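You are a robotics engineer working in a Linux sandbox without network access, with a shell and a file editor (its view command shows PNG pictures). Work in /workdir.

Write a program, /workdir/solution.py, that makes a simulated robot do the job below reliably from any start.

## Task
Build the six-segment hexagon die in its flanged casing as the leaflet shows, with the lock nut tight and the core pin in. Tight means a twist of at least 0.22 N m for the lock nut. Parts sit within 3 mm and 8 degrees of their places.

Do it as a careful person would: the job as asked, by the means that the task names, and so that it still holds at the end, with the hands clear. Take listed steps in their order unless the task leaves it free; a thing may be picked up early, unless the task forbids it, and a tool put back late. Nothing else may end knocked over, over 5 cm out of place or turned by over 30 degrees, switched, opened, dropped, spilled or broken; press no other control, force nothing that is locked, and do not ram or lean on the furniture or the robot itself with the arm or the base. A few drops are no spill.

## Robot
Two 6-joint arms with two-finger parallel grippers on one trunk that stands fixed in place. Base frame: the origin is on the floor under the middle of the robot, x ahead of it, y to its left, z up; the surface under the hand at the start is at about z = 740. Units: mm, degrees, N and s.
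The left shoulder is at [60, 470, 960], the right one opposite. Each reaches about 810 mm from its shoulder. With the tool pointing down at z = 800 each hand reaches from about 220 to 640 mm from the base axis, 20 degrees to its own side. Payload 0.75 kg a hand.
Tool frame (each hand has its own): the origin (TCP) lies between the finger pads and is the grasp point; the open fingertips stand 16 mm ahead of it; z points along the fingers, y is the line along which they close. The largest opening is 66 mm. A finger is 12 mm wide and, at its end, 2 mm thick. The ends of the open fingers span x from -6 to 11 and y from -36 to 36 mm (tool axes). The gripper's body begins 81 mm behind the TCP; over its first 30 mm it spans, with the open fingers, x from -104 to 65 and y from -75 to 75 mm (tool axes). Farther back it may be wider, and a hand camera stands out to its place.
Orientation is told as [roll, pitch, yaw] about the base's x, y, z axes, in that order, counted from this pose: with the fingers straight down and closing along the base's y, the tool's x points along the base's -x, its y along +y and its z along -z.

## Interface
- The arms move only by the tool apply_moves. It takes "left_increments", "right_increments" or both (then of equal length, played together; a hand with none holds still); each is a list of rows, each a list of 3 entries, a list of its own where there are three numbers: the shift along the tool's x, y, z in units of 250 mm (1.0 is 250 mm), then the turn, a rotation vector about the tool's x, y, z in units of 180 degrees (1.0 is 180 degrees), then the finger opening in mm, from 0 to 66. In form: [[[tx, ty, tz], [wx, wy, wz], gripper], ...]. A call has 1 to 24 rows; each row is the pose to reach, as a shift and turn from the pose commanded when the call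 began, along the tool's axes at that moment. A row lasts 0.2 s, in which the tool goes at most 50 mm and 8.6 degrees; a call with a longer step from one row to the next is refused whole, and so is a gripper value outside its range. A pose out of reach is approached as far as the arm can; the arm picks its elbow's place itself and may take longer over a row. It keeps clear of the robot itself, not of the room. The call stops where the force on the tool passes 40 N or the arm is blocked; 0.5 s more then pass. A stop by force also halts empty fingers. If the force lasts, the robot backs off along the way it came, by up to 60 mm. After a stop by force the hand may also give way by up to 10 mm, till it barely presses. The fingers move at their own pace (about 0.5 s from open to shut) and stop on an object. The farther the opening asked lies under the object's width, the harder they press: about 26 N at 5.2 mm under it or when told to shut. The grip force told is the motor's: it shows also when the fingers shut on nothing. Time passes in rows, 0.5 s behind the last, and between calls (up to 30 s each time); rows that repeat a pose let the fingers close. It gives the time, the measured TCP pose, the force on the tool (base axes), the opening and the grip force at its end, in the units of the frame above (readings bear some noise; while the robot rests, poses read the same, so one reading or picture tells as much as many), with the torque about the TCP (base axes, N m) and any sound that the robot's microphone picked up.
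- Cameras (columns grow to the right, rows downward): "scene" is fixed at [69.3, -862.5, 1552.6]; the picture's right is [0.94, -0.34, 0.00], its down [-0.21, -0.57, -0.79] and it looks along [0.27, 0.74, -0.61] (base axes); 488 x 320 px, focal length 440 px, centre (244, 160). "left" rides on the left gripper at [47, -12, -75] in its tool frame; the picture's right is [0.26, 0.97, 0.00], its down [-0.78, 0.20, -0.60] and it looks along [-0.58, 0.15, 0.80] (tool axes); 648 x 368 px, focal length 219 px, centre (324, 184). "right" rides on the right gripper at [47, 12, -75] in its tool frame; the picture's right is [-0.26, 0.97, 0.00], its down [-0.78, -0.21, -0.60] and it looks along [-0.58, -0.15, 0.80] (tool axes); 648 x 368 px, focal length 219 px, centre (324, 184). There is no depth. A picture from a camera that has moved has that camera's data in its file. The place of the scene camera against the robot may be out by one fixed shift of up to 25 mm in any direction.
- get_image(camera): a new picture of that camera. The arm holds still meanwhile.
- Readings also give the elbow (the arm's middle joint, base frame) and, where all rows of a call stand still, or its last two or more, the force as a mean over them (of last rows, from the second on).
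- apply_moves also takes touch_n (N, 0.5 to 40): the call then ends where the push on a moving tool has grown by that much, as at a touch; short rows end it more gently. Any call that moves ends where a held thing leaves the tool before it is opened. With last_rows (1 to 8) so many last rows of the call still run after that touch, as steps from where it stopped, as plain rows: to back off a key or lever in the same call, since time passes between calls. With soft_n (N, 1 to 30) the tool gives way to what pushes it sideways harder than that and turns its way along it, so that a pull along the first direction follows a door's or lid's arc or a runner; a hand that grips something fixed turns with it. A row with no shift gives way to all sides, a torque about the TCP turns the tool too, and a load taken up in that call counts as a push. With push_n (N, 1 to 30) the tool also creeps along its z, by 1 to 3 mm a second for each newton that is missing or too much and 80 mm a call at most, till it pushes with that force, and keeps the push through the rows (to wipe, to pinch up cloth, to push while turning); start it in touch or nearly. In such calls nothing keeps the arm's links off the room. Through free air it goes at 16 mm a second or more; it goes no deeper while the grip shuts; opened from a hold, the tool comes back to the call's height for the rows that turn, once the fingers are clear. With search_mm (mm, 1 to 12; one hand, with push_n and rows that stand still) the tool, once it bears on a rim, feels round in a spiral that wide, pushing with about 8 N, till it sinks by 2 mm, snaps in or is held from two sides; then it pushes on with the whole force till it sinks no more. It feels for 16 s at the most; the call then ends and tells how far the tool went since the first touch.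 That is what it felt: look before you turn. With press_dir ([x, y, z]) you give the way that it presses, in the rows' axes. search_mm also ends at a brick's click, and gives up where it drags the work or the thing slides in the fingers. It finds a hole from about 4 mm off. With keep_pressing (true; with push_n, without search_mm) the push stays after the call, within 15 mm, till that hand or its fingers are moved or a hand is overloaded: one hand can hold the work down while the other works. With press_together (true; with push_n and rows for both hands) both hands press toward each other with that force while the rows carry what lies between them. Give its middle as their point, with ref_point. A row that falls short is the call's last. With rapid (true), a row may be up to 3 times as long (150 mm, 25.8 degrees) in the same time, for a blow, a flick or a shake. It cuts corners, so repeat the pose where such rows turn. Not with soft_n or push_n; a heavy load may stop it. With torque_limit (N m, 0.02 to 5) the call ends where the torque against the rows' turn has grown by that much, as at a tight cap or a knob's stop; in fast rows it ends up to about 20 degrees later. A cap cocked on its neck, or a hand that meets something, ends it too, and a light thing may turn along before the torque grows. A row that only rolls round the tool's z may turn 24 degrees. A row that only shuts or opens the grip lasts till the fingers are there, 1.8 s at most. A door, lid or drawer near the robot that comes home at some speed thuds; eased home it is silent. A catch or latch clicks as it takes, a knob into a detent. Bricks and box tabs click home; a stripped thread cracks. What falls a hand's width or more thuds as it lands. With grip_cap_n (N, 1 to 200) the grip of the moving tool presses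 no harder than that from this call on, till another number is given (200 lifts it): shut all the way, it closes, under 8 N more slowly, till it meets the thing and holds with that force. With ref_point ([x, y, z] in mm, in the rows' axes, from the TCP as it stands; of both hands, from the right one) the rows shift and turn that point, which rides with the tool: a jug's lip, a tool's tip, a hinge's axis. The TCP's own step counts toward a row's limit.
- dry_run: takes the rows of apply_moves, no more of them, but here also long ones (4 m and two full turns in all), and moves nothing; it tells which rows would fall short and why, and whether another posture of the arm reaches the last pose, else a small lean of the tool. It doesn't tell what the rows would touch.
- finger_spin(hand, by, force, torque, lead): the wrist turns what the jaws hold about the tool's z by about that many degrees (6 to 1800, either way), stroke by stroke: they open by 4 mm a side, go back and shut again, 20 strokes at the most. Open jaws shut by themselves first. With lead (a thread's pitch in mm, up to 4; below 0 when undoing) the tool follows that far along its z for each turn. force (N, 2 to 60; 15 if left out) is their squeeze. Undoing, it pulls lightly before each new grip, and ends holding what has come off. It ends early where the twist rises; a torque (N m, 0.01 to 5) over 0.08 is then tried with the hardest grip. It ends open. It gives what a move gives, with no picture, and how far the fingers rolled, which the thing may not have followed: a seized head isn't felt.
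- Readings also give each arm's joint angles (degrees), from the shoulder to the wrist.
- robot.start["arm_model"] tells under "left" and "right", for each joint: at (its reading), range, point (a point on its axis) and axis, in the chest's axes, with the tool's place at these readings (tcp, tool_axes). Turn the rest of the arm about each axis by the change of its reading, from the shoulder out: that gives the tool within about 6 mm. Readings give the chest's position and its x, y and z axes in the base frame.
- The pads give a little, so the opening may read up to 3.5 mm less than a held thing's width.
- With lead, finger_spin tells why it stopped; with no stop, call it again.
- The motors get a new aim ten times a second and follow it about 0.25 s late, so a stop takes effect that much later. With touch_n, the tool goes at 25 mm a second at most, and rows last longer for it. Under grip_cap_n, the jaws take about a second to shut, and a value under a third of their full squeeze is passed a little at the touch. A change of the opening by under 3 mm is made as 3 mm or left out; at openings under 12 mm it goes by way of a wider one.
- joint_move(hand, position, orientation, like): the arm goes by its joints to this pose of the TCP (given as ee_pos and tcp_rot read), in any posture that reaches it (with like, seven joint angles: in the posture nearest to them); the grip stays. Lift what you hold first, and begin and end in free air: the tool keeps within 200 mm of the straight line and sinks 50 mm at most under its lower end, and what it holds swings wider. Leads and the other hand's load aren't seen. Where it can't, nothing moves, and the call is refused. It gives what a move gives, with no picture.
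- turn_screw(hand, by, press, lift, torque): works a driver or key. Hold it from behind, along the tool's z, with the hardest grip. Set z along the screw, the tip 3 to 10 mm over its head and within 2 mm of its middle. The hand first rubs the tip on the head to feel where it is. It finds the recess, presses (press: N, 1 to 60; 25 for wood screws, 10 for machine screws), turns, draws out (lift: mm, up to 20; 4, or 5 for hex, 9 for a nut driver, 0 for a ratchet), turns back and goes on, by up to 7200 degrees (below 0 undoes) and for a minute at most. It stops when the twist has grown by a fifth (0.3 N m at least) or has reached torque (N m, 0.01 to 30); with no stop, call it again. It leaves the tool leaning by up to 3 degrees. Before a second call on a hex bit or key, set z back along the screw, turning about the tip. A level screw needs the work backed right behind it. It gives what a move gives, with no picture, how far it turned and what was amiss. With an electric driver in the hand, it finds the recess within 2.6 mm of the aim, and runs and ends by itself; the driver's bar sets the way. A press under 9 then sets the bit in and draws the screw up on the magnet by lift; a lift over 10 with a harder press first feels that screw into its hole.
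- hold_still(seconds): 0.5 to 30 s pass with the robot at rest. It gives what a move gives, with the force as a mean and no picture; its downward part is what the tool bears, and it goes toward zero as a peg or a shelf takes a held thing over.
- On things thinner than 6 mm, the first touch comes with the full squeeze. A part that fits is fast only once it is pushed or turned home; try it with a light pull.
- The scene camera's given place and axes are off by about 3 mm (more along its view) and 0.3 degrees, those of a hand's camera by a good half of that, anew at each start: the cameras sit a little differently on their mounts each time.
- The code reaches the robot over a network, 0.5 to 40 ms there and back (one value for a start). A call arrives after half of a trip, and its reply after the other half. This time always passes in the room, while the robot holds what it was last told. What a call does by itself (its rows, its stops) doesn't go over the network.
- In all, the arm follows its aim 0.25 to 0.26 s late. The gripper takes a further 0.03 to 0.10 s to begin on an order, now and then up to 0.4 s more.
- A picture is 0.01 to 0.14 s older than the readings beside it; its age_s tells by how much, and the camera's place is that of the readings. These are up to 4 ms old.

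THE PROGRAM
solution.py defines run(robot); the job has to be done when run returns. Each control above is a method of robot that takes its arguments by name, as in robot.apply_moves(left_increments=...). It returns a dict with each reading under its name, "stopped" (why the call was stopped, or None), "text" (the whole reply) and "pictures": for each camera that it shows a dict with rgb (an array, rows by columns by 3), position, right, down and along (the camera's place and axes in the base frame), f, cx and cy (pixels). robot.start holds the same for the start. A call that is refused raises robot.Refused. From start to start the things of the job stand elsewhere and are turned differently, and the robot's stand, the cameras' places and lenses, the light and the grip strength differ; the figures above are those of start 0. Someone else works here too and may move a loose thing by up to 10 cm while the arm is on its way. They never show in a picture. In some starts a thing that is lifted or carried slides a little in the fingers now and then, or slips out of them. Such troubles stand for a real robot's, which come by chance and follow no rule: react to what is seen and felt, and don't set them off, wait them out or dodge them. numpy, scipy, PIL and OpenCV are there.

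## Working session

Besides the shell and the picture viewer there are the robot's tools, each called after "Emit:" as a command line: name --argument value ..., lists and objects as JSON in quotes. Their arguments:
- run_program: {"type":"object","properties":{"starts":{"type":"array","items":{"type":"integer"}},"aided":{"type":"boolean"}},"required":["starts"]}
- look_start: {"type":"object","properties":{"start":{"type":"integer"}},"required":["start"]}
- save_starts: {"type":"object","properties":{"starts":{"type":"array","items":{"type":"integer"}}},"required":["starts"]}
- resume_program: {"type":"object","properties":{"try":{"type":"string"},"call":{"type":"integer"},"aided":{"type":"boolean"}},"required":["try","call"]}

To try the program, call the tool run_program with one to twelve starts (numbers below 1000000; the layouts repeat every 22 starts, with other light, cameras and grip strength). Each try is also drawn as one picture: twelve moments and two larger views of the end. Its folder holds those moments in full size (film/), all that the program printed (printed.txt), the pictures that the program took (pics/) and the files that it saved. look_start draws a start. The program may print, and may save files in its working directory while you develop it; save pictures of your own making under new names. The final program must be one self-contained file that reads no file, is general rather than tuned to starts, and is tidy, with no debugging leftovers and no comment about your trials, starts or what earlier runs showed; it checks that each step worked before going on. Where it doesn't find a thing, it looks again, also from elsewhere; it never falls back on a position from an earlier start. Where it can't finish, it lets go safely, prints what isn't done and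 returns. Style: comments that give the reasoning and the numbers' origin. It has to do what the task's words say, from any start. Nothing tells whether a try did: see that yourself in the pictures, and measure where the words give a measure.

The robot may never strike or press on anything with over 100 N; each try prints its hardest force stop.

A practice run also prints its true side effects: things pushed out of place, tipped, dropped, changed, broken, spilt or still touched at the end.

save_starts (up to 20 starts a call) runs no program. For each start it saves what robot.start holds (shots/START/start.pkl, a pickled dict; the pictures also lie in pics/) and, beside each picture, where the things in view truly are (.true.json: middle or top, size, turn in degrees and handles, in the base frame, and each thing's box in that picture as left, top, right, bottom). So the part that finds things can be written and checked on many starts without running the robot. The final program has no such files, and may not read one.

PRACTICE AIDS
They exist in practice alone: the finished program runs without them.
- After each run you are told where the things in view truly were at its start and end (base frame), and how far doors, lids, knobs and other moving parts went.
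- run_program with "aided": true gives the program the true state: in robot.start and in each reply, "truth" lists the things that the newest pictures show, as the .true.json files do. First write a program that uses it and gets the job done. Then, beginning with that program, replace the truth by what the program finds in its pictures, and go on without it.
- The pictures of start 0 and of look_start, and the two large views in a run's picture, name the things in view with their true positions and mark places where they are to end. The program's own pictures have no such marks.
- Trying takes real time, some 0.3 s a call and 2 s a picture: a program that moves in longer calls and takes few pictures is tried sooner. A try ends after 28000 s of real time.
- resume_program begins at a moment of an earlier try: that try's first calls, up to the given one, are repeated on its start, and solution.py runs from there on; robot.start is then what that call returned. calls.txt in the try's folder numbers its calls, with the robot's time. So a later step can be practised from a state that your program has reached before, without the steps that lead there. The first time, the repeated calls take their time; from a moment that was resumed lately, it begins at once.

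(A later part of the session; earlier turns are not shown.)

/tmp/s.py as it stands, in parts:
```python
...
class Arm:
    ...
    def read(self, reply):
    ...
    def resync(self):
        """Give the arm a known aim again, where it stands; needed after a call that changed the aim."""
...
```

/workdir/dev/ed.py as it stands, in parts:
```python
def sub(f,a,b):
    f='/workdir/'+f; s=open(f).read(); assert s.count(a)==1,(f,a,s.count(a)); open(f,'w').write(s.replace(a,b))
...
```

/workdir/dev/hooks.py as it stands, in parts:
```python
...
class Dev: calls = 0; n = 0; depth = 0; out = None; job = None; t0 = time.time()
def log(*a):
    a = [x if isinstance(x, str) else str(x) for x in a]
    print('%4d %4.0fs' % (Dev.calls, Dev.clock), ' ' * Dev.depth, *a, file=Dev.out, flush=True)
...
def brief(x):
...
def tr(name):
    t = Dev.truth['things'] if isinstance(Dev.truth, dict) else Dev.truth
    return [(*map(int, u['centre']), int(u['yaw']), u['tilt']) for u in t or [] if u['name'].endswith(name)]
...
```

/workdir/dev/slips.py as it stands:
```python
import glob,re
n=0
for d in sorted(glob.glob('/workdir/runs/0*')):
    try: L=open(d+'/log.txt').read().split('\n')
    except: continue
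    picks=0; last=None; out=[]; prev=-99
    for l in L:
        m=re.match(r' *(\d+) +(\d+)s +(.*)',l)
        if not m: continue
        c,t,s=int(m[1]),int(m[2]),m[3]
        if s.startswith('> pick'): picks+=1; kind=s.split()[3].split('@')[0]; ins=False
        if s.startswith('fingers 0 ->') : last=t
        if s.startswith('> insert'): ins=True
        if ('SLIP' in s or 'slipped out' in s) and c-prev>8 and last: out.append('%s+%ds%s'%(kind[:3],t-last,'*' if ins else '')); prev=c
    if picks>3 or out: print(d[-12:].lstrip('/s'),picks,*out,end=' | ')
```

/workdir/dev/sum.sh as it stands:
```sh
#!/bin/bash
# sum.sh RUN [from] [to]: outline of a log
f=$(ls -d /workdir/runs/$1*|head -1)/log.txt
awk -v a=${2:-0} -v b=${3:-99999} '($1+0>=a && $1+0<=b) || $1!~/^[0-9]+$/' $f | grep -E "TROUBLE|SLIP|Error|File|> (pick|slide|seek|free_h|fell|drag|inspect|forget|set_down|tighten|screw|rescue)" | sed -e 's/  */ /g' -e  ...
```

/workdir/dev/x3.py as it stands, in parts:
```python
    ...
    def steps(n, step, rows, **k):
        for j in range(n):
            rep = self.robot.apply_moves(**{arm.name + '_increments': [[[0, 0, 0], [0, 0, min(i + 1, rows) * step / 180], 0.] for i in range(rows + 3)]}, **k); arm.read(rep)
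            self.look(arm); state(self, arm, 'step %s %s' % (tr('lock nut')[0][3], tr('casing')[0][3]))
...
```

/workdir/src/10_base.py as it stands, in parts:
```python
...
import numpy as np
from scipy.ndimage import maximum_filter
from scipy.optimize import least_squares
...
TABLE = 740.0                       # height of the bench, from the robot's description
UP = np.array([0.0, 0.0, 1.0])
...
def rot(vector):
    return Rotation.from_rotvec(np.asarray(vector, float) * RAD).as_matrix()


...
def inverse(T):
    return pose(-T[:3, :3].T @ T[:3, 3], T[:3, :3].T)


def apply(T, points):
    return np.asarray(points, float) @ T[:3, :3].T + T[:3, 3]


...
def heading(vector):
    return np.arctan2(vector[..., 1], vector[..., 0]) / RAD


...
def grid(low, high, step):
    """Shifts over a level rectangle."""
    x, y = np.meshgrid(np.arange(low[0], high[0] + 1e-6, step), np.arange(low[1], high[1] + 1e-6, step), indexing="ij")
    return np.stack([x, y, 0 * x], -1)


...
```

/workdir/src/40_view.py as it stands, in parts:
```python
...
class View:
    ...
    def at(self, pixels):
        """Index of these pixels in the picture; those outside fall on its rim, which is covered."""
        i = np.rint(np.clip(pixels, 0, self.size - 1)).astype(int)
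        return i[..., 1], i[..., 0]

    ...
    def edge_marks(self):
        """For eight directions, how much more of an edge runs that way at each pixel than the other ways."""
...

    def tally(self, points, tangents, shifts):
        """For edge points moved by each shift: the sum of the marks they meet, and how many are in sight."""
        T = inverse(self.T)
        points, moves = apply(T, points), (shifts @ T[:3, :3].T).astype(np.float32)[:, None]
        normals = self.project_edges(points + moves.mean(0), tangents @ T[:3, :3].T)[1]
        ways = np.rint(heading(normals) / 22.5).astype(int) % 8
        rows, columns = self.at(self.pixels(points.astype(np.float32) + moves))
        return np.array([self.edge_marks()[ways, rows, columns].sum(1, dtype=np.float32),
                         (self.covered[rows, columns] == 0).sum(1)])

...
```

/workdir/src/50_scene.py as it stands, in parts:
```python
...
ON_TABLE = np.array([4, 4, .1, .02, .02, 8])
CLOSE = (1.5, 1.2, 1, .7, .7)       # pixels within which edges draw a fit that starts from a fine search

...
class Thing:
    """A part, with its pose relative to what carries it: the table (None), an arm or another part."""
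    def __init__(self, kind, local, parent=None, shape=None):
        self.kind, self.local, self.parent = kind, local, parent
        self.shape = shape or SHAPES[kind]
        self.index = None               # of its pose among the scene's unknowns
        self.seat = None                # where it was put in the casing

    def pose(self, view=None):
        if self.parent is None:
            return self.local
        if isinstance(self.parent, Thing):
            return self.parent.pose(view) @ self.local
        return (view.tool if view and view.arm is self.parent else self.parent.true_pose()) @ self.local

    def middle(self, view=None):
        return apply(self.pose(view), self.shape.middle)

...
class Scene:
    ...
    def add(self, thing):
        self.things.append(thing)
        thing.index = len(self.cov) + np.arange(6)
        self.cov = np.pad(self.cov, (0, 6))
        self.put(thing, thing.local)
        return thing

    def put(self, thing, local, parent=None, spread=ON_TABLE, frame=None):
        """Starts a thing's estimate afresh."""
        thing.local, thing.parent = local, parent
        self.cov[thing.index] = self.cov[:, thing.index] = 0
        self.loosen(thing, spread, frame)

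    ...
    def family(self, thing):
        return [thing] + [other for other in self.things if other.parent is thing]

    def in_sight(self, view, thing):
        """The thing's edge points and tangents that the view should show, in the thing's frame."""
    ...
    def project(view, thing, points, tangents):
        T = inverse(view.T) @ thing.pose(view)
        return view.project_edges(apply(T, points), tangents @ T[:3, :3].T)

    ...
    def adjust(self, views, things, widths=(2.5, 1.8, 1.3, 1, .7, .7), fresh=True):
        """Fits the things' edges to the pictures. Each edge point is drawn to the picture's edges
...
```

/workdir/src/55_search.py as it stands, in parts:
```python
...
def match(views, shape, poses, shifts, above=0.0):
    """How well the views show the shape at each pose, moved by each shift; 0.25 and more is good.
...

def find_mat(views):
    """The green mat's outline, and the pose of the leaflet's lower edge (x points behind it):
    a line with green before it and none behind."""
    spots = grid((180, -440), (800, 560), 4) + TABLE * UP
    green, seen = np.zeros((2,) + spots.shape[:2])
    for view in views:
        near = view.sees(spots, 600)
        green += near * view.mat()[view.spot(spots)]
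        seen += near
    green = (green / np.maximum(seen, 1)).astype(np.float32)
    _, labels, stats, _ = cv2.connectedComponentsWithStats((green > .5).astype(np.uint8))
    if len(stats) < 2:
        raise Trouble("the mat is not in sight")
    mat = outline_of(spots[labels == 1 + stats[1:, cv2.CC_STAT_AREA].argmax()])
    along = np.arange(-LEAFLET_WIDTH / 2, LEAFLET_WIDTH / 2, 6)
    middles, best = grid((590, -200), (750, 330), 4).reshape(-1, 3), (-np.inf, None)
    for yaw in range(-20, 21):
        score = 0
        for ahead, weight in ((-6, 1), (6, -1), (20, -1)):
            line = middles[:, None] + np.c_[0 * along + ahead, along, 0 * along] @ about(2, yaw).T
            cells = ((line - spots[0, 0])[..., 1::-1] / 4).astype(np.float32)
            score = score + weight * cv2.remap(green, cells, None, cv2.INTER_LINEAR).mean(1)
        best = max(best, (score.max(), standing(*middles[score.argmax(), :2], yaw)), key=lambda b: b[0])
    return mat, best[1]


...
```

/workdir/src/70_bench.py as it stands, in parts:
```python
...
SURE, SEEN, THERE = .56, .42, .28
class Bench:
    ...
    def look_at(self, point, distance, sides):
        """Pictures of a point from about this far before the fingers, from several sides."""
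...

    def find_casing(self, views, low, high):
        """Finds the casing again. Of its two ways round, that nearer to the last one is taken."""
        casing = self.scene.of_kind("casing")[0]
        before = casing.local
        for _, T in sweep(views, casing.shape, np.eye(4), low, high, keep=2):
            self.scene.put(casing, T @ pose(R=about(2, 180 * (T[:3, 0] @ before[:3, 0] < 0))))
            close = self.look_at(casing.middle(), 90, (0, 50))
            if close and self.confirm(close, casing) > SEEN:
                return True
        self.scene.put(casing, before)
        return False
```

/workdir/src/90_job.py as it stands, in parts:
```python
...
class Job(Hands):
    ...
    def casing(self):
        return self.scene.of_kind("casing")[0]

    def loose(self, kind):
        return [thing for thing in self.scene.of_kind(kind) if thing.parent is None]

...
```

Emit:
run_program --starts '[28,33,35,58,38,39,40,41,42,43,49,53]' --aided true

```text
start 28: the program ran to its end; ended at 1100 s after 601 calls; force stops 0; side effects: none; picture: runs/027_start28/film.png
truly, at the start (base frame, mm): flanged casing middle [518.0, 20.0, 757.0], turned -167.0 degrees; hex ejector middle [365.0, -138.0, 747.0], turned -37.0 degrees; carbide segment middle [326.0, -163.0, 754.0], turned 144.0 degrees; carbide segment middle [596.0, 5.0, 754.0], turned 25.0 degrees; carbide segment middle [440.0, 28.0, 754.0], turned -91.0 degrees; carbide segment middle [377.0, 42.0, 754.0], turned -31.0 degrees; carbide segment middle [324.0, -17.0, 754.0], turned 127.0 degrees; carbide segment middle [271.0, -88.0, 754.0], turned -128.0 degrees; clamp ring middle [382.0, -91.0, 748.0], turned -67.0 degrees; core pin middle [537.0, -162.0, 779.0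], turned -53.0 degrees; lock nut middle [395.0, -209.0, 755.0], turned 95.0 degrees; pin block middle [525.0, -145.0, 753.0], turned -53.0 degrees
truly, at the end (base frame, mm): flanged casing middle [308.0, -2.0, 757.0], turned 174.0 degrees; hex ejector middle [307.0, -2.0, 767.0], turned -126.0 degrees; carbide segment middle [302.0, 10.0, 776.0], turned 114.0 degrees; carbide segment middle [315.0, 8.0, 776.0], turned 54.0 degrees; carbide segment middle [300.0, -12.0, 776.0], turned -126.0 degrees; carbide segment middle [320.0, -3.0, 776.0], turned -6.0 degrees; carbide segment middle [313.0, -13.0, 776.0], turned -66.0 degrees; carbide segment middle [295.0, 0.0, 776.0], turned 174.0 degrees; core pin middle [307.0, -2.0, 781.0], turned -82.0 degrees; lock nut middle [308.0, -2.0, 781.0], turned 76.0 degrees; keeper disc middle [390.0, 425.0, 748.0], turned -75.0 degrees; pin block middle [524.0, -145.0, 753.0], turned -54.0 degrees; punch stand middle [510.0, 415.0, 752.0], turned -90.0 degrees; leaflet middle [733.0, -4.0, 873.0], turned -93.0 degrees
Trouble: the casing is not where it was
The die is built; the nut bore 0.32 N m.
calls 601 real 1740 cpu 195 {'joint': (14, 9), 'apply': (478, 1106), 'get_i': (109, 104)}

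start 33: the program ran to its end; ended at 878 s after 505 calls; force stops 0; side effects: none; picture: runs/027_start33/film.png
truly, at the start (base frame, mm): flanged casing middle [394.0, 50.0, 757.0], turned 128.0 degrees; hex ejector middle [297.0, 41.0, 759.0], turned -173.0 degrees; carbide segment middle [582.0, -94.0, 754.0], turned 146.0 degrees; carbide segment middle [352.0, 252.0, 754.0], turned -17.0 degrees; carbide segment middle [527.0, 181.0, 754.0], turned -130.0 degrees; carbide segment middle [386.0, -80.0, 754.0], turned -137.0 degrees; carbide segment middle [306.0, -3.0, 754.0], turned 80.0 degrees; carbide segment middle [338.0, -52.0, 754.0], turned -52.0 degrees; clamp ring middle [274.0, -151.0, 748.0], turned 30.0 degrees; core pin middle [519.0, -128.0, 779.0], turned -70.0 degrees; lock nut middle [420.0, -171.0, 755.0], turned 90.0 degrees; pin block middle [512.0, -109.0, 753.0], turned -70.0 degrees; blue piercing punch middle [510.0, 371.0, 779.0], turned -90.0 degrees; keeper disc middle [390.0, 425.0, 748.0], turned -75.0 degrees; leaflet middle [728.0, 51.0, 873.0], turned -94.0 degrees; thumb nut middle [285.0, 450.0, 748.0], turned -90.0 degrees
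truly, at the end (base frame, mm): flanged casing middle [307.0, 21.0, 757.0], turned 102.0 degrees; hex ejector middle [307.0, 21.0, 767.0], turned -138.0 degrees; carbide segment middle [298.0, 13.0, 776.0], turned -138.0 degrees; carbide segment middle [319.0, 17.0, 776.0], turned -19.0 degrees; carbide segment middle [305.0, 34.0, 776.0], turned 102.0 degrees; carbide segment middle [295.0, 25.0, 776.0], turned 161.0 degrees; carbide segment middle [317.0, 29.0, 776.0], turned 42.0 degrees; carbide segment middle [310.0, 9.0, 776.0], turned -79.0 degrees; clamp ring middle [307.0, 21.0, 782.0], turned 100.0 degrees; core pin middle [307.0, 21.0, 781.0], turned 17.0 degrees; lock nut middle [307.0, 21.0, 781.0], turned 44.0 degrees; thumb nut middle [285.0, 450.0, 748.0], turned -90.0 degrees; keeper disc middle [390.0, 425.0, 748.0], turned -75.0 degrees; pin block middle [511.0, -109.0, 753.0], turned -71.0 degrees; cassette base middle [415.0, 580.0, 769.0], turned -90.0 degrees; yellow hexagon punch middle [510.0, 415.0, 778.0], turned -90.0 degrees
Trouble: the left arm's move ended early (stopped in row 7 (left hand): the held thing left the tool; the commanded pose is now the measured one)
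The die is built; the nut bore 0.30 N m.
calls 505 real 1332 cpu 79 {'joint': (16, 11), 'apply': (398, 949), 'get_i': (91, 90)}

start 35: the program ran to its end; ended at 858 s after 496 calls; force stops 0; side effects: none; picture: runs/027_start35/film.png
truly, at the start (base frame, mm): flanged casing middle [376.0, -107.0, 757.0], turned 31.0 degrees; hex ejector middle [343.0, 50.0, 759.0], turned -62.0 degrees; carbide segment middle [467.0, -48.0, 754.0], turned -179.0 degrees; carbide segment middle [317.0, -197.0, 754.0], turned 94.0 degrees; carbide segment middle [339.0, 133.0, 754.0], turned 113.0 degrees; carbide segment middle [422.0, 79.0, 754.0], turned 97.0 degrees; carbide segment middle [565.0, -210.0, 754.0], turned -16.0 degrees; carbide segment middle [266.0, 49.0, 754.0], turned 83.0 degrees; clamp ring middle [419.0, -296.0, 748.0], turned 64.0 degrees; core pin middle [497.0, -279.0, 779.0], turned -95.0 degrees; lock nut middle [570.0, -82.0, 755.0], turned 84.0 degrees; pin block middle [499.0, -258.0, 753.0], turned -95.0 degrees; blue piercing punch middle [510.0, 321.0, 779.0], turned -90.0 degrees; leaflet middle [722.0, 3.0, 873.0], turned -88.0 degrees; keeper disc middle [390.0, 375.0, 748.0], turned -75.0 degrees; yellow hexagon punch middle [510.0, 365.0, 778.0], turned -90.0 degrees
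truly, at the end (base frame, mm): flanged casing middle [316.0, 13.0, 757.0], turned 9.0 degrees; hex ejector middle [316.0, 13.0, 767.0], turned -112.0 degrees; carbide segment middle [303.0, 11.0, 776.0], turned -172.0 degrees; carbide segment middle [320.0, 25.0, 776.0], turned 68.0 degrees; carbide segment middle [311.0, 1.0, 776.0], turned -112.0 degrees; carbide segment middle [323.0, 3.0, 776.0], turned -52.0 degrees; carbide segment middle [328.0, 15.0, 776.0], turned 8.0 degrees; carbide segment middle [308.0, 23.0, 776.0], turned 128.0 degrees; core pin middle [316.0, 13.0, 781.0], turned -66.0 degrees; lock nut middle [316.0, 13.0, 781.0], turned 74.0 degrees; thumb nut middle [285.0, 400.0, 748.0], turned -90.0 degrees; keeper disc middle [390.0, 375.0, 748.0], turned -75.0 degrees; cassette base middle [415.0, 530.0, 769.0], turned -90.0 degrees; red upsetting punch middle [510.0, 409.0, 779.0], turned -90.0 degrees; yellow hexagon punch middle [510.0, 365.0, 778.0], turned -90.0 degrees; blue piercing punch middle [510.0, 321.0, 779.0], turned -90.0 degrees
The die is built; the nut bore 0.42 N m.
calls 496 real 1336 cpu 81 {'joint': (14, 10), 'apply': (395, 936), 'get_i': (87, 89)}

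start 58: the program ran to its end; ended at 871 s after 492 calls; force stops 0; side effects: none; picture: runs/027_start58/film.png
truly, at the start (base frame, mm): flanged casing middle [392.0, -17.0, 757.0], turned -106.0 degrees; hex ejector middle [579.0, 118.0, 759.0], turned -124.0 degrees; carbide segment middle [423.0, 141.0, 754.0], turned -93.0 degrees; carbide segment middle [382.0, 305.0, 754.0], turned -94.0 degrees; carbide segment middle [366.0, 173.0, 754.0], turned -121.0 degrees; carbide segment middle [511.0, 80.0, 754.0], turned -78.0 degrees; carbide segment middle [281.0, 131.0, 754.0], turned 161.0 degrees; carbide segment middle [569.0, 65.0, 754.0], turned 53.0 degrees; clamp ring middle [285.0, 55.0, 748.0], turned 61.0 degrees; core pin middle [593.0, -55.0, 779.0], turned -94.0 degrees; lock nut middle [418.0, -137.0, 755.0], turned 112.0 degrees; blue piercing punch middle [510.0, 421.0, 779.0], turned -90.0 degrees; yellow hexagon punch middle [510.0, 465.0, 778.0], turned -90.0 degrees; keeper disc middle [390.0, 475.0, 748.0], turned -75.0 degrees; punch stand middle [510.0, 465.0, 752.0], turned -90.0 degrees; thumb nut middle [285.0, 500.0, 748.0], turned -90.0 degrees
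truly, at the end (base frame, mm): flanged casing middle [288.0, -19.0, 757.0], turned -123.0 degrees; hex ejector middle [288.0, -19.0, 767.0], turned 177.0 degrees; carbide segment middle [282.0, -8.0, 776.0], turned 117.0 degrees; carbide segment middle [294.0, -30.0, 776.0], turned -63.0 degrees; carbide segment middle [275.0, -19.0, 776.0], turned 177.0 degrees; carbide segment middle [295.0, -8.0, 776.0], turned 57.0 degrees; carbide segment middle [281.0, -30.0, 776.0], turned -123.0 degrees; carbide segment middle [301.0, -20.0, 776.0], turned -3.0 degrees; clamp ring middle [288.0, -19.0, 782.0], turned 117.0 degrees; core pin middle [288.0, -19.0, 781.0], turned -56.0 degrees; lock nut middle [288.0, -19.0, 781.0], turned 22.0 degrees; thumb nut middle [285.0, 500.0, 748.0], turned -90.0 degrees; keeper disc middle [390.0, 475.0, 748.0], turned -75.0 degrees; cassette base middle [415.0, 630.0, 769.0], turned -90.0 degrees; pin block middle [593.0, -35.0, 753.0], turned -96.0 degrees
The die is built; the nut bore 0.32 N m.
calls 492 real 1409 cpu 109 {'joint': (14, 9), 'apply': (389, 930), 'get_i': (89, 92)}

start 38: the program ran to its end; ended at 936 s after 543 calls; force stops 0; side effects: none; picture: runs/027_start38/film.png
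truly, at the start (base frame, mm): flanged casing middle [429.0, 288.0, 757.0], turned 163.0 degrees; hex ejector middle [587.0, 121.0, 759.0], turned -18.0 degrees; carbide segment middle [381.0, -66.0, 754.0], turned 173.0 degrees; carbide segment middle [475.0, 87.0, 754.0], turned 135.0 degrees; carbide segment middle [560.0, 216.0, 754.0], turned 35.0 degrees; carbide segment middle [386.0, 177.0, 754.0], turned 69.0 degrees; carbide segment middle [637.0, 214.0, 754.0], turned 110.0 degrees; carbide segment middle [472.0, 127.0, 754.0], turned 39.0 degrees; clamp ring middle [361.0, -176.0, 748.0], turned -162.0 degrees; core pin middle [472.0, -86.0, 779.0], turned -109.0 degrees; lock nut middle [577.0, 25.0, 755.0], turned -75.0 degrees; pin block middle [479.0, -66.0, 753.0], turned -109.0 degrees; thumb nut middle [385.0, 500.0, 748.0], turned -90.0 degrees; blue piercing punch middle [610.0, 421.0, 779.0], turned -90.0 degrees; keeper disc middle [490.0, 475.0, 748.0], turned -75.0 degrees; yellow hexagon punch middle [610.0, 465.0, 778.0], turned -90.0 degrees
truly, at the end (base frame, mm): flanged casing middle [432.0, 286.0, 757.0], turned 146.0 degrees; hex ejector middle [432.0, 286.0, 767.0], turned 26.0 degrees; carbide segment middle [422.0, 293.0, 776.0], turned 146.0 degrees; carbide segment middle [431.0, 274.0, 776.0], turned -94.0 degrees; carbide segment middle [442.0, 279.0, 776.0], turned -34.0 degrees; carbide segment middle [433.0, 299.0, 776.0], turned 86.0 degrees; carbide segment middle [421.0, 281.0, 776.0], turned -154.0 degrees; carbide segment middle [443.0, 292.0, 776.0], turned 26.0 degrees; core pin middle [432.0, 287.0, 781.0], turned -142.0 degrees; lock nut middle [432.0, 286.0, 781.0], turned -63.0 degrees; blue piercing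 punch middle [610.0, 421.0, 779.0], turned -90.0 degrees; keeper disc middle [490.0, 475.0, 748.0], turned -75.0 degrees; thumb nut middle [385.0, 500.0, 748.0], turned -90.0 degrees; yellow hexagon punch middle [610.0, 465.0, 778.0], turned -90.0 degrees; punch stand middle [610.0, 465.0, 752.0], turned -90.0 degrees; red upsetting punch middle [610.0, 509.0, 779.0], turned -90.0 degrees
Trouble: the nut is not where it was
The die is built; the nut bore 0.34 N m.
calls 543 real 1423 cpu 91 {'joint': (14, 9), 'apply': (434, 995), 'get_i': (95, 91)}

start 39: the program ran to its end; ended at 1193 s after 679 calls; force stops 0; side effects: none; picture: runs/027_start39/film.png
truly, at the start (base frame, mm): flanged casing middle [571.0, 202.0, 757.0], turned -163.0 degrees; hex ejector middle [617.0, -125.0, 759.0], turned -71.0 degrees; carbide segment middle [420.0, 258.0, 754.0], turned 49.0 degrees; carbide segment middle [355.0, -75.0, 754.0], turned -32.0 degrees; carbide segment middle [460.0, 97.0, 754.0], turned 170.0 degrees; carbide segment middle [525.0, -111.0, 754.0], turned -82.0 degrees; carbide segment middle [355.0, 24.0, 754.0], turned -159.0 degrees; carbide segment middle [445.0, 325.0, 754.0], turned -153.0 degrees; clamp ring middle [366.0, 90.0, 748.0], turned -28.0 degrees; core pin middle [450.0, -104.0, 779.0], turned -54.0 degrees; lock nut middle [528.0, 52.0, 755.0], turned -114.0 degrees; blue piercing punch middle [560.0, 471.0, 779.0], turned -90.0 degrees; keeper disc middle [440.0, 525.0, 748.0], turned -75.0 degrees; yellow hexagon punch middle [560.0, 515.0, 778.0], turned -90.0 degrees; thumb nut middle [335.0, 550.0, 748.0], turned -90.0 degrees; punch stand middle [560.0, 515.0, 752.0], turned -90.0 degrees
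truly, at the end (base frame, mm): flanged casing middle [556.0, 219.0, 757.0], turned 150.0 degrees; hex ejector middle [556.0, 219.0, 767.0], turned 30.0 degrees; carbide segment middle [567.0, 212.0, 776.0], turned -29.0 degrees; carbide segment middle [556.0, 231.0, 776.0], turned 90.0 degrees; carbide segment middle [567.0, 225.0, 776.0], turned 29.0 degrees; carbide segment middle [545.0, 225.0, 776.0], turned 149.0 degrees; carbide segment middle [556.0, 206.0, 776.0], turned -90.0 degrees; core pin middle [556.0, 219.0, 781.0], turned 22.0 degrees; lock nut middle [556.0, 219.0, 781.0], turned -145.0 degrees; leaflet middle [761.0, 195.0, 873.0], turned -87.0 degrees; blue piercing punch middle [560.0, 471.0, 779.0], turned -90.0 degrees; yellow hexagon punch middle [560.0, 515.0, 778.0], turned -90.0 degrees; punch stand middle [560.0, 515.0, 752.0], turned -90.0 degrees; red upsetting punch middle [560.0, 559.0, 779.0], turned -90.0 degrees; pin block middle [437.0, -85.0, 753.0], turned -54.0 degrees; keeper disc middle [440.0, 525.0, 748.0], turned -75.0 degrees
Trouble: the left arm's move ended early (stopped in row 5 (left hand): the held thing left the tool; the commanded pose is now the measured one)
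Trouble: the left arm's move ended early (stopped in row 7 (left hand): the held thing left the tool; the commanded pose is now the measured one)
The die is built; the nut bore 0.34 N m.
calls 679 real 1796 cpu 136 {'joint': (20, 13), 'apply': (542, 1227), 'get_i': (117, 117)}

start 40: the program ran to its end; ended at 852 s after 504 calls; force stops 0; side effects: none; picture: runs/027_start40/film.png
truly, at the start (base frame, mm): flanged casing middle [382.0, 262.0, 757.0], turned 47.0 degrees; hex ejector middle [557.0, 120.0, 759.0], turned -24.0 degrees; carbide segment middle [444.0, 181.0, 754.0], turned -68.0 degrees; carbide segment middle [278.0, -25.0, 754.0], turned 65.0 degrees; carbide segment middle [333.0, -35.0, 754.0], turned 124.0 degrees; carbide segment middle [361.0, 100.0, 754.0], turned 107.0 degrees; carbide segment middle [326.0, 178.0, 754.0], turned -174.0 degrees; carbide segment middle [377.0, 57.0, 754.0], turned -98.0 degrees; clamp ring middle [562.0, 48.0, 748.0], turned -80.0 degrees; core pin middle [400.0, -155.0, 779.0], turned -78.0 degrees; lock nut middle [436.0, -6.0, 755.0], turned 176.0 degrees; blue piercing punch middle [510.0, 421.0, 779.0], turned -90.0 degrees; keeper disc middle [390.0, 475.0, 748.0], turned -75.0 degrees; thumb nut middle [285.0, 500.0, 748.0], turned -90.0 degrees; yellow hexagon punch middle [510.0, 465.0, 778.0], turned -90.0 degrees; pin block middle [395.0, -134.0, 753.0], turned -78.0 degrees
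truly, at the end (base frame, mm): flanged casing middle [302.0, 5.0, 757.0], turned 21.0 degrees; hex ejector middle [302.0, 5.0, 767.0], turned -39.0 degrees; carbide segment middle [300.0, -7.0, 776.0], turned -99.0 degrees; carbide segment middle [304.0, 18.0, 776.0], turned 81.0 degrees; carbide segment middle [312.0, -3.0, 776.0], turned -39.0 degrees; carbide segment middle [314.0, 10.0, 776.0], turned 21.0 degrees; carbide segment middle [290.0, 1.0, 776.0], turned -159.0 degrees; carbide segment middle [292.0, 13.0, 776.0], turned 141.0 degrees; core pin middle [302.0, 5.0, 781.0], turned -46.0 degrees; lock nut middle [302.0, 5.0, 781.0], turned -176.0 degrees; pin block middle [394.0, -135.0, 753.0], turned -79.0 degrees; red upsetting punch middle [510.0, 509.0, 779.0], turned -90.0 degrees
The die is built; the nut bore 0.42 N m.
calls 504 real 1360 cpu 83 {'joint': (14, 10), 'apply': (400, 988), 'get_i': (90, 92)}

start 41: the program ran to its end; ended at 914 s after 529 calls; force stops 0; side effects: none; picture: runs/027_start41/film.png
truly, at the start (base frame, mm): flanged casing middle [414.0, -105.0, 757.0], turned -73.0 degrees; hex ejector middle [520.0, -121.0, 759.0], turned 88.0 degrees; carbide segment middle [307.0, 158.0, 754.0], turned 118.0 degrees; carbide segment middle [560.0, 69.0, 754.0], turned 105.0 degrees; carbide segment middle [489.0, 86.0, 754.0], turned -91.0 degrees; carbide segment middle [528.0, -65.0, 754.0], turned -32.0 degrees; carbide segment middle [491.0, -7.0, 754.0], turned -161.0 degrees; carbide segment middle [627.0, -189.0, 754.0], turned 10.0 degrees; clamp ring middle [523.0, 215.0, 748.0], turned 147.0 degrees; core pin middle [522.0, -236.0, 779.0], turned -97.0 degrees; lock nut middle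 [401.0, -215.0, 755.0], turned 113.0 degrees; thumb nut middle [335.0, 450.0, 748.0], turned -90.0 degrees; blue piercing punch middle [560.0, 371.0, 779.0], turned -90.0 degrees; keeper disc middle [440.0, 425.0, 748.0], turned -75.0 degrees; yellow hexagon punch middle [560.0, 415.0, 778.0], turned -90.0 degrees
truly, at the end (base frame, mm): flanged casing middle [337.0, 4.0, 757.0], turned -98.0 degrees; hex ejector middle [337.0, 4.0, 767.0], turned 82.0 degrees; carbide segment middle [347.0, -4.0, 776.0], turned -38.0 degrees; carbide segment middle [349.0, 8.0, 776.0], turned 22.0 degrees; carbide segment middle [325.0, -1.0, 776.0], turned -158.0 degrees; carbide segment middle [335.0, -9.0, 776.0], turned -98.0 degrees; carbide segment middle [327.0, 11.0, 776.0], turned 142.0 degrees; carbide segment middle [339.0, 16.0, 776.0], turned 82.0 degrees; clamp ring middle [337.0, 4.0, 782.0], turned 142.0 degrees; core pin middle [336.0, 4.0, 781.0], turned -77.0 degrees; lock nut middle [337.0, 4.0, 781.0], turned 51.0 degrees; keeper disc middle [440.0, 425.0, 748.0], turned -75.0 degrees; pin block middle [524.0, -215.0, 753.0], turned -97.0 degrees; cassette base middle [465.0, 580.0, 769.0], turned -90.0 degrees; punch stand middle [560.0, 415.0, 752.0], turned -90.0 degrees
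The die is built; the nut bore 0.33 N m.
calls 529 real 1389 cpu 85 {'joint': (14, 9), 'apply': (421, 1020), 'get_i': (94, 97)}

start 42: the program ran to its end; ended at 863 s after 506 calls; force stops 0; side effects: none; picture: runs/027_start42/film.png
truly, at the start (base frame, mm): flanged casing middle [308.0, -172.0, 757.0], turned -98.0 degrees; hex ejector middle [399.0, -67.0, 759.0], turned -76.0 degrees; carbide segment middle [443.0, -111.0, 754.0], turned -149.0 degrees; carbide segment middle [513.0, -102.0, 754.0], turned 136.0 degrees; carbide segment middle [426.0, 264.0, 754.0], turned 18.0 degrees; carbide segment middle [493.0, -188.0, 754.0], turned 134.0 degrees; carbide segment middle [472.0, 93.0, 754.0], turned -81.0 degrees; carbide segment middle [385.0, -22.0, 754.0], turned -147.0 degrees; clamp ring middle [400.0, 60.0, 748.0], turned 129.0 degrees; core pin middle [581.0, -256.0, 779.0], turned -97.0 degrees; lock nut middle [538.0, 8.0, 755.0], turned -110.0 degrees; pin block middle [584.0, -235.0, 753.0], turned -97.0 degrees
truly, at the end (base frame, mm): flanged casing middle [333.0, -6.0, 757.0], turned -119.0 degrees; hex ejector middle [333.0, -6.0, 767.0], turned -59.0 degrees; carbide segment middle [320.0, -6.0, 776.0], turned -179.0 degrees; carbide segment middle [345.0, -6.0, 776.0], turned 1.0 degrees; carbide segment middle [340.0, -17.0, 776.0], turned -59.0 degrees; carbide segment middle [339.0, 5.0, 776.0], turned 61.0 degrees; carbide segment middle [326.0, -17.0, 776.0], turned -119.0 degrees; carbide segment middle [326.0, 5.0, 776.0], turned 121.0 degrees; core pin middle [333.0, -6.0, 781.0], turned -46.0 degrees; lock nut middle [333.0, -6.0, 781.0], turned -175.0 degrees; keeper disc middle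 [440.0, 425.0, 748.0], turned -75.0 degrees; cassette base middle [465.0, 580.0, 769.0], turned -90.0 degrees; yellow hexagon punch middle [560.0, 415.0, 778.0], turned -90.0 degrees; blue piercing punch middle [560.0, 371.0, 779.0], turned -90.0 degrees; red upsetting punch middle [560.0, 459.0, 779.0], turned -90.0 degrees; punch stand middle [560.0, 415.0, 752.0], turned -90.0 degrees
The die is built; the nut bore 0.32 N m.
calls 506 real 1417 cpu 102 {'joint': (15, 10), 'apply': (403, 939), 'get_i': (88, 90)}

start 43: the program ran to its end; ended at 1071 s after 600 calls; force stops 0; side effects: none; picture: runs/027_start43/film.png
truly, at the start (base frame, mm): flanged casing middle [316.0, -193.0, 757.0], turned -117.0 degrees; hex ejector middle [282.0, -105.0, 759.0], turned 0.0 degrees; carbide segment middle [531.0, 87.0, 754.0], turned 55.0 degrees; carbide segment middle [480.0, 294.0, 754.0], turned -67.0 degrees; carbide segment middle [393.0, 111.0, 754.0], turned -35.0 degrees; carbide segment middle [410.0, 159.0, 754.0], turned 59.0 degrees; carbide segment middle [453.0, 244.0, 754.0], turned -85.0 degrees; carbide segment middle [413.0, 272.0, 754.0], turned 29.0 degrees; clamp ring middle [353.0, 10.0, 748.0], turned 83.0 degrees; core pin middle [562.0, -160.0, 779.0], turned -66.0 degrees; lock nut middle [427.0, -154.0, 755.0], turned 59.0 degrees; pin block middle [553.0, -140.0, 753.0], turned -66.0 degrees
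truly, at the end (base frame, mm): flanged casing middle [319.0, -188.0, 757.0], turned -138.0 degrees; hex ejector middle [319.0, -188.0, 767.0], turned -17.0 degrees; carbide segment middle [328.0, -179.0, 776.0], turned 44.0 degrees; carbide segment middle [331.0, -192.0, 776.0], turned -16.0 degrees; carbide segment middle [316.0, -176.0, 776.0], turned 103.0 degrees; carbide segment middle [307.0, -185.0, 776.0], turned 163.0 degrees; carbide segment middle [310.0, -197.0, 776.0], turned -137.0 degrees; carbide segment middle [322.0, -200.0, 776.0], turned -77.0 degrees; clamp ring middle [320.0, -188.0, 782.0], turned 104.0 degrees; core pin middle [319.0, -188.0, 781.0], turned -66.0 degrees; lock nut middle [319.0, -188.0, 781.0], turned -47.0 degrees; pin block middle [553.0, -141.0, 753.0], turned -66.0 degrees; blue piercing punch middle [510.0, 421.0, 779.0], turned -90.0 degrees; punch stand middle [510.0, 465.0, 752.0], turned -90.0 degrees
The die is built; the nut bore 0.36 N m.
calls 600 real 1619 cpu 122 {'joint': (14, 10), 'apply': (483, 1119), 'get_i': (103, 101)}

start 49: the program ran to its end; ended at 925 s after 526 calls; force stops 0; side effects: none; picture: runs/027_start49/film.png
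truly, at the start (base frame, mm): flanged casing middle [496.0, 109.0, 757.0], turned 79.0 degrees; hex ejector middle [624.0, -37.0, 759.0], turned 75.0 degrees; carbide segment middle [598.0, 194.0, 754.0], turned -144.0 degrees; carbide segment middle [285.0, 338.0, 754.0], turned 173.0 degrees; carbide segment middle [438.0, 259.0, 754.0], turned -152.0 degrees; carbide segment middle [362.0, 78.0, 754.0], turned -140.0 degrees; carbide segment middle [406.0, 47.0, 754.0], turned 173.0 degrees; carbide segment middle [427.0, 149.0, 754.0], turned 81.0 degrees; clamp ring middle [548.0, -5.0, 748.0], turned -27.0 degrees; core pin middle [631.0, -116.0, 779.0], turned -84.0 degrees; lock nut middle [369.0, -140.0, 755.0], turned 0.0 degrees; pin block middle [629.0, -95.0, 753.0], turned -84.0 degrees
truly, at the end (base frame, mm): flanged casing middle [329.0, 7.0, 757.0], turned 58.0 degrees; hex ejector middle [329.0, 7.0, 767.0], turned 178.0 degrees; carbide segment middle [341.0, 7.0, 776.0], turned -2.0 degrees; carbide segment middle [335.0, -4.0, 776.0], turned -62.0 degrees; carbide segment middle [323.0, 18.0, 776.0], turned 118.0 degrees; carbide segment middle [322.0, -4.0, 776.0], turned -123.0 degrees; carbide segment middle [316.0, 7.0, 776.0], turned 178.0 degrees; carbide segment middle [335.0, 18.0, 776.0], turned 58.0 degrees; clamp ring middle [328.0, 7.0, 782.0], turned -2.0 degrees; core pin middle [329.0, 7.0, 781.0], turned -5.0 degrees; lock nut middle [329.0, 7.0, 781.0], turned -68.0 degrees; thumb nut middle [335.0, 550.0, 748.0], turned -90.0 degrees; keeper disc middle [440.0, 525.0, 748.0], turned -75.0 degrees; blue piercing punch middle [560.0, 471.0, 779.0], turned -90.0 degrees; pin block middle [629.0, -96.0, 753.0], turned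 -85.0 degrees; punch stand middle [560.0, 515.0, 752.0], turned -90.0 degrees
The die is built; the nut bore 0.38 N m.
calls 526 real 1418 cpu 83 {'joint': (14, 9), 'apply': (419, 1021), 'get_i': (93, 90)}

start 53: the program ran to its end; ended at 987 s after 566 calls; force stops 0; side effects: none; picture: runs/027_start53/film.png
truly, at the start (base frame, mm): flanged casing middle [323.0, 59.0, 757.0], turned 94.0 degrees; hex ejector middle [641.0, 28.0, 759.0], turned -46.0 degrees; carbide segment middle [558.0, 292.0, 754.0], turned 176.0 degrees; carbide segment middle [523.0, -160.0, 754.0], turned 18.0 degrees; carbide segment middle [430.0, -151.0, 754.0], turned 139.0 degrees; carbide segment middle [402.0, 196.0, 754.0], turned -176.0 degrees; carbide segment middle [415.0, -38.0, 754.0], turned 36.0 degrees; carbide segment middle [489.0, 124.0, 754.0], turned -101.0 degrees; clamp ring middle [364.0, -260.0, 748.0], turned 79.0 degrees; core pin middle [601.0, -202.0, 779.0], turned -106.0 degrees; lock nut middle [526.0, -29.0, 755.0], turned 43.0 degrees; pin block middle [607.0, -182.0, 753.0], turned -106.0 degrees
truly, at the end (base frame, mm): flanged casing middle [344.0, 0.0, 757.0], turned 39.0 degrees; hex ejector middle [344.0, 0.0, 767.0], turned -21.0 degrees; carbide segment middle [334.0, -8.0, 776.0], turned -141.0 degrees; carbide segment middle [345.0, -13.0, 776.0], turned -81.0 degrees; carbide segment middle [356.0, -5.0, 776.0], turned -21.0 degrees; carbide segment middle [342.0, 12.0, 776.0], turned 99.0 degrees; carbide segment middle [353.0, 8.0, 776.0], turned 39.0 degrees; carbide segment middle [332.0, 4.0, 776.0], turned 159.0 degrees; core pin middle [344.0, 0.0, 781.0], turned -97.0 degrees; lock nut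 middle [344.0, 0.0, 781.0], turned -57.0 degrees; cassette base middle [465.0, 580.0, 769.0], turned -90.0 degrees; blue piercing punch middle [560.0, 371.0, 779.0], turned -90.0 degrees; pin block middle [606.0, -182.0, 753.0], turned -107.0 degrees; punch stand middle [560.0, 415.0, 752.0], turned -90.0 degrees; leaflet middle [775.0, -38.0, 873.0], turned -89.0 degrees
Trouble: the left arm's move ended early (stopped in row 6 (left hand): the held thing left the tool; the commanded pose is now the measured one)
The die is built; the nut bore 0.32 N m.
calls 566 real 1597 cpu 121 {'joint': (19, 14), 'apply': (447, 1067), 'get_i': (100, 105)}
```

```bash
cd /workdir && cp -r src src_bak2; for d in runs/027_*; do echo -n "$(basename $d): "; awk '/> insert/{if(k)printf "%s ",k; k=""; split($0,a," "); kk=$0; sub(/.*\[/,"",kk); sub(/\].*/,"",kk); n=split(kk,b," "); printf "%s:", (b[n]=="8.0"?"E":(b[n]=="22.0"?"s":(b[n]=="34.0"?"r":"n")))} /< sink/{k=k ($5=="True"?"+":"-")} END{print k}' $d/log.txt; done; python3 dev/slips.py | sed 's/.*022_start37//'; echo; dev/sum.sh 027_start39 | tr '\n' ';' | cut -c1-2600
```

```text
027_start28: E:++ s:+ s:+ s:+ s:+ s:+ s:+ r:++ n:++ E:++
027_start33: E:++ s:+ s:+ s:+ s:++ s:+ s:+ r:++ n:++ E:++
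027_start35: E:++ s:+ s:+ s:+ s:+ s:+ s:+ r:++ n:++ E:++
027_start38: E:++ s:+ s:+ s:+ s:+ s:+ s:+ r:++ n:++ E:++
027_start39: E:++ s:+ s:-+ s:+ s:+ s:+ s:+ r:r:++ n:++ E:++
027_start40: E:++ s:+ s:+ s:+ s:+ s:+ s:+ r:++ n:++ E:++
027_start41: E:++ s:+ s:+ s:+ s:+ s:+ s:+ r:++ n:++ E:++
027_start42: E:++ s:+ s:+ s:+ s:+ s:+ s:+ r:++ n:++ E:++
027_start43: E:++ s:+ s:+ s:+ s:+ s:+ s:+ r:++ n:++ E:++
027_start49: E:++ s:+ s:+ s:+ s:+ s:+ s:+ r:++ n:++ E:++
027_start53: E:++ s:s:+ s:+ s:+ s:+ s:+ s:+ r:++ n:++ E:++
027_start58: E:++ s:+ s:+ s:+ s:+ s:+ s:+ r:++ n:++ E:++
 11 | 027_start28 13 | 027_start33 12 eje+1s | 027_start35 11 | 027_start38 14 | 027_start39 16 rin+3s* nut+3s | 027_start40 12 | 027_start41 13 | 027_start42 11 | 027_start43 16 | 027_start49 12 | 027_start53 13 seg+3s* | 027_start58 11 | 
58 > inspect (v1,v2,v3) casing@[574 205 757];68 > slide left casing@[573 205 757] ( 5 w 50) [540 230 740] y18;82 > pick right ejector@[623 -127 758] ( 25 w 13);98 > set_down right [312 -8 740] y120;109 > pick left ejector@[313 -5 759] ( 0 w 13);143 > pick left segment@[420 262 754] ( 0 w 12);177 > pick left segment@[446 330 753] ( 0 w 12);233 > pick left segment@[462 98 754] ( 0 w 12);264 > pick left segment@[355 23 754] ( 0 w 12);296 > pick right segment@[530 -114 754] ( 10 w 12);313 > set_down right [348 4 740] y0;324 > pick left segment@[350 6 754] ( 0 w 12);360 > pick right segment@[355 -78 754] ( 0 w 12);375 > set_down right [348 4 740] y20;385 > pick left segment@[346 5 754] ( 0 w 12);419 > pick left ring@[365 90 748] ( 0 w 49);431 SLIP at (array([365.4, 89.7, 789]), 'ring') [364.9, 92.7, 809] [254.2, -411.9, 991];432 TROUBLE the left arm's move ended early (stopped in row 5 (left hand): the held thing left the t;432 > forget ring@[362 93 796];434 > seek ring [362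 93 740];444 > inspect (v78,v79,v80) ring@[363 92 748];444 > pick left ring@[362 93 748] ( 0 w 49);475 > pick left nut@[530 52 754] ( 20 w 58);486 > set_down left [468 112 740] y0;497 > pick left nut@[469 109 754] ( 0 w 58);512 SLIP at (array([467.5, 110.7, 767]), 'nut') [467.5, 109.9, 796] [254.2, -412.2, 990];513 TROUBLE the left arm's move ended early (stopped in row 7 (left hand): the held thing left the t;513 > forget nut@[468 108 784];515 > seek nut [468 108 740];525 > inspect (v93,v94,v95) nut@[467 109 755];525 > pick left nut@[466 109 755] ( 0 w 58);555 > screw;620 > tighten left nut@[550 225 781];642 > pick left pin@[453 -107 779] ( 40 w 12);
```

```bash
cd /workdir && grep -E 'roll|nut at' runs/027_start39/log.txt | sed 's/  */ /g' | cut -c1-130; dev/sum.sh 027_start28 | head -16;  dev/sum.sh 027_start53 | tail -22
```

```text
 565 964s roll 228 {'push_n': 6, 'torque_limit': 0.15} -> 0.13 F [-5.4 3.1 8.8] z 59.2 q 113
 568 966s nut at 30.7 [(539, 225, 785, 46, 0)] [(539, 225, 757, -165, 0)]
 577 993s roll 228 {'push_n': 6, 'torque_limit': 0.15} -> 0.09 F [-5.1 2.6 7.8] z 60.9 q 114
 580 996s nut at 29.5 [(542, 224, 785, -103, 0)] [(542, 224, 757, -167, 0)]
 589 1021s roll 228 {'push_n': 6, 'torque_limit': 0.15} -> 0.04 F [-4.8 3.0 8.8] z 57.6 q 114
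 592 1024s nut at 28.2 [(545, 223, 783, 59, 0)] [(545, 223, 757, -169, 0)]
 600 1048s roll 228 {'push_n': 6, 'torque_limit': 0.15} -> 0.06 F [-8.2 3.8 8.9] z 56.7 q 113
 603 1051s nut at 26.9 [(547, 223, 782, -157, 0)] [(547, 223, 757, -171, 0)]
 608 1071s roll 228 {'push_n': 6, 'torque_limit': 0.15} -> 0.12 F [-9.2 3.6 4.7] z 54.2 q 114
 611 1073s nut at 26.0 [(548, 222, 781, -25, 0)] [(548, 222, 757, -171, 0)]
 617 1090s roll 228 {'push_n': 6, 'torque_limit': 0.15} -> None F [-0.2 0.0 2.0] z 55.9 q -34
 620 1093s nut at 26.0 [(549, 222, 781, -105, 0)] [(549, 222, 757, 179, 0)]
 625 1103s roll 18 {'push_n': 9.87} -> 0.29 F [-2.2 1.6 11.6] z 54.5 q -43
 626 1106s roll 8 {'push_n': 9.87} -> 0.39 F [-2.9 0.8 8.6] z 53.5 q -35
 629 1108s nut at 26.0 [(552, 221, 781, -124, 0)] [(552, 221, 757, 170, 0)]
 638 1125s roll 18 {'push_n': 9.93} -> 0.43 F [-4.7 1.6 9.8] z 54.1 q -43
 639 1128s roll 8 {'push_n': 9.93} -> 0.41 F [-4.9 1.9 7.8] z 53.3 q -35
 642 1130s nut at 26.0 [(556, 219, 781, -145, 0)] [(556, 219, 757, 150, 0)]
59 > inspect (v1,v2,v3) casing@[522 23 757]
68 > inspect (v1,v2,v3) ejector@[369 -137 746]
77 > slide left casing@[522 24 757] ( 25 w 50) [460 120 740] y14
83 > forget casing@[523 24 757]
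83 TROUBLE the casing is not where it was
83 > seek casing [523 24 740]
99 > slide left casing@[506 -38 757] ( 35 w 50) [520 190 740] y8
118 > pick right ejector@[367 -138 746] ( 90 w 15)
133 > set_down right [266 56 749] y-60
143 > pick right ejector@[277 42 746] ( 60 w 15)
158 > set_down right [300 52 740] y140
169 > pick left ejector@[301 54 758] ( 0 w 13)
205 > pick left segment@[379 46 754] ( 0 w 12)
240 > pick left segment@[326 -14 754] ( 0 w 12)
273 > pick left segment@[444 31 753] ( 10 w 12)
305 > pick left segment@[272 -87 754] ( 10 w 12)
110 > pick left segment@[399 197 754] ( 0 w 12)
121 SLIP at (array([399.5, 193.4, 805]), 'segment') [404.5, 192.6, 838] [272.2, -427.1, 994]
122 TROUBLE the left arm's move ended early (stopped in row 6 (left hand): the held thing left the t
122 > forget segment@[399 196 816]
124 > seek segment [399 196 740]
134 > inspect (v31,v32,v33) segment@[397 194 754]
134 > pick left segment@[397 194 754] ( 0 w 12)
166 > pick left segment@[486 123 754] ( 0 w 12)
198 > pick left segment@[558 292 754] ( 0 w 12)
231 > pick left segment@[409 -40 754] ( 10 w 12)
263 > slide left casing@[318 59 757] ( 0 w 50) [330 0 740] y93
279 > pick right segment@[518 -164 754] ( 0 w 12)
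315 > pick right segment@[424 -155 754] ( 0 w 12)
350 > pick right ring@[356 -265 748] ( 0 w 49)
377 > pick right nut@[522 -32 754] ( 20 w 58)
390 > set_down right [456 -104 740] y0
399 > pick right nut@[455 -104 755] ( 0 w 58)
427 > screw
479 > tighten right nut@[336 12 780]
502 > slide_die [-11 -19 -0]
521 > tighten left nut@[336 2 780]
533 > pick right pin@[597 -208 779] ( 10 w 12)
```

```bash
cd /workdir
python3 - <<'E'
exec(open('/workdir/dev/ed.py').read())
sub('src/50_scene.py','''        self.seat = None                # where it was put in the casing
''','''        self.seat = None                # where it was put in the casing
        self.perched = False            # it has fallen onto another thing
''')
sub('src/55_search.py','''def find_mat(views):''','''def perches(views, shape, known):
    """The best matches (score, pose) of a part that may rest in any attitude on the `known` things.
    Each attitude is lowered onto their relief at each spot; the best are then varied in ever finer steps."""
    corners = np.concatenate([thing.corners() for thing in known])
    low, high = corners.min(0), corners.max(0)
    cells = grid(low - 60, high + 60, 1) + TABLE * UP
    relief = np.full(cells.shape[:2], TABLE)
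    for thing in known:
        heights = thing.shape.relief(apply(inverse(thing.pose()), cells))
        relief = np.maximum(relief, (heights > 0) * (heights + thing.pose()[2, 3]))
    relief = minimum_filter(relief, 3)
    spots = grid(low - 12, high + 12, 2.5).reshape(-1, 3)
    skin = shape.skin[::len(shape.skin) // 80 + 1] - shape.middle
    rng, finds = np.random.default_rng(0), []

    def best(R, middles):
        T = pose(R=R) @ pose(-shape.middle)
        scores = match(views, shape, [T], middles)[0]
        return scores.max(), pose(middles[scores.argmax()]) @ T

    for R in Rotation.random(1500, random_state=rng).as_matrix():
        points = skin @ R.T
        under = np.rint(spots[:, None] + points - cells[0, 0]).astype(int)
        finds.append(best(R, spots + np.outer((relief[under[..., 0], under[..., 1]] - points[:, 2]).max(1), UP)))
    cube = np.mgrid[-2:3, -2:3, -2:3].reshape(3, -1).T
    for keep, step in ((60, 1.2), (24, .7), (10, .4)):
        finds = [max((best(rot(turn) @ T[:3, :3], apply(T, shape.middle) + step * cube)
                      for turn in rng.normal(size=(30, 3)) * step * 100 / shape.radius), key=lambda find: find[0])
                 for _, T in sorted(finds, key=lambda find: -find[0])[:keep]]
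    return finds


def find_mat(views):''')
sub('src/10_base.py','import maximum_filter','import maximum_filter, minimum_filter')
sub('src/40_view.py','''    def tally(self''','''    def blank(self, pixels, normals):
        """Takes edges that are accounted for out of the marks."""
        marks, ways = self.edge_marks(), np.rint(heading(normals) / 22.5).astype(int)
        for offset in grid((-1, -1), (1, 1), 1).reshape(-1, 3)[:, :2]:
            for turn in (-1, 0, 1):
                marks[((ways + turn) % 8, *self.at(pixels + offset))] = 0

    def tally(self''')
sub('src/70_bench.py','''    def find_casing(self''','''    def find_perched(self, kind, base):
        """Looks for a dropped part on, in and against another thing; gives it if it is there."""
        known = self.scene.family(base)
        views = self.look_at(base.middle(), 70, (0, 60, -60, 120))
        if len(views) < 2:
            return None
        self.scene.adjust(views, known)
        for view in views:
            for other in known:
                view.blank(*self.scene.project(view, other, *self.scene.in_sight(view, other))[:2])
        thing, fits = self.scene.add(Thing(kind, pose())), []
        for _, T in perches(views, thing.shape, known):
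            self.scene.put(thing, T, spread=PERCHED)
            self.scene.adjust(views, [thing], CLOSE, fresh=False)
            fits.append((self.scene.support(views, thing), thing.local))
        support, T = max(fits, key=lambda fit: fit[0])
        self.scene.put(thing, T, spread=PERCHED)
        thing.perched = True
        if support > SEEN:
            return thing
        self.scene.things.remove(thing)

    def find_casing(self''')
sub('src/50_scene.py','''CLOSE = (''','''PERCHED = np.array([1, 1, 1, 4, 4, 4])
CLOSE = (''')
E
cat > dev/x32.py <<'E'
def dump(job, views, kind, base, name):
    pickle.dump(dict(kind=kind, base=base.kind, truth=Dev.truth, things=[(t.kind, t.pose(), t.parent is not None, t is base) for t in job.scene.things],
        views=[dict(rgb=v.rgb, f=v.f, c=v.centre, T=v.T, tool=v.tool, opening=v.opening, mount=v.arm.mount) for v in views]), open(name, 'wb'))
def EXTRA(job):
    for a in job.arms: a.read(job.robot.start)
    arm = job.arms[0]; arm.grip = 20; arm.resync()
    job.scene.things.remove(job.loose('ejector')[0])
    _p = globals()['perches']
    def p(views, shape, known):
        dump(job, views, 'ejector', job.casing, 'perch0.pkl'); return _p(views, shape, known)
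    globals()['perches'] = p
    t = job.find_perched('ejector', job.casing)
    log(t and brief(t), t and t.local[:3, 2], tr('ejector'), job.casing.middle(), tr('casing'))
E
dev/build.sh runs/022_start24/cp97.pkl dev/x32.py; cat dev/fake.py
```

```text
# offline scene from a stored view
exec(open('/workdir/dev/lib.py').read())
class FakeArm(Arm):
    def __init__(s,d): s.tool0=d['tool']; s.mount=d['mount']; s.errors=np.zeros(len(ARM_SPREAD)); s.wobble=np.zeros(6); s.q=np.zeros(6); s.held=None; s.opening=d['opening']; s.width=s.opening; s.grip=s.opening
    def true_pose(s,q=None,errors=None,wobble=None):
        e=s.errors if errors is None else errors
        return s.tool0@step_pose(e[:6]*[.25,.25,.25,.04,.04,.08]+(s.wobble if wobble is None else wobble))
def load(f):
    d=pickle.load(open(f,'rb')); arm=FakeArm(d); v=View(arm,dict(rgb=d['rgb'],f=d['f'],cx=d['c'][0]+.5,cy=d['c'][1]+.5)); sc=Scene([arm])
    for k,T,p in d['things']: t=sc.add(Thing(k,T)); t.p=p
    cas=(sc.of_kind('casing')+[None])[0]
    for t in sc.things:
        if t.p=='Arm': sc.put(t,inverse(v.tool)@t.local,arm,IN_HAND*.6,pose(PAD)); arm.held=t
        elif t.p=='Thing': sc.put(t,inverse(cas.local)@t.local,cas,SEATED); t.seat=t.local
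    job=Job.__new__(Job); job.scene=sc; job.look=lambda a:v; job.lost=[]; job.arms=[arm]
    return job,arm,v,cas
```

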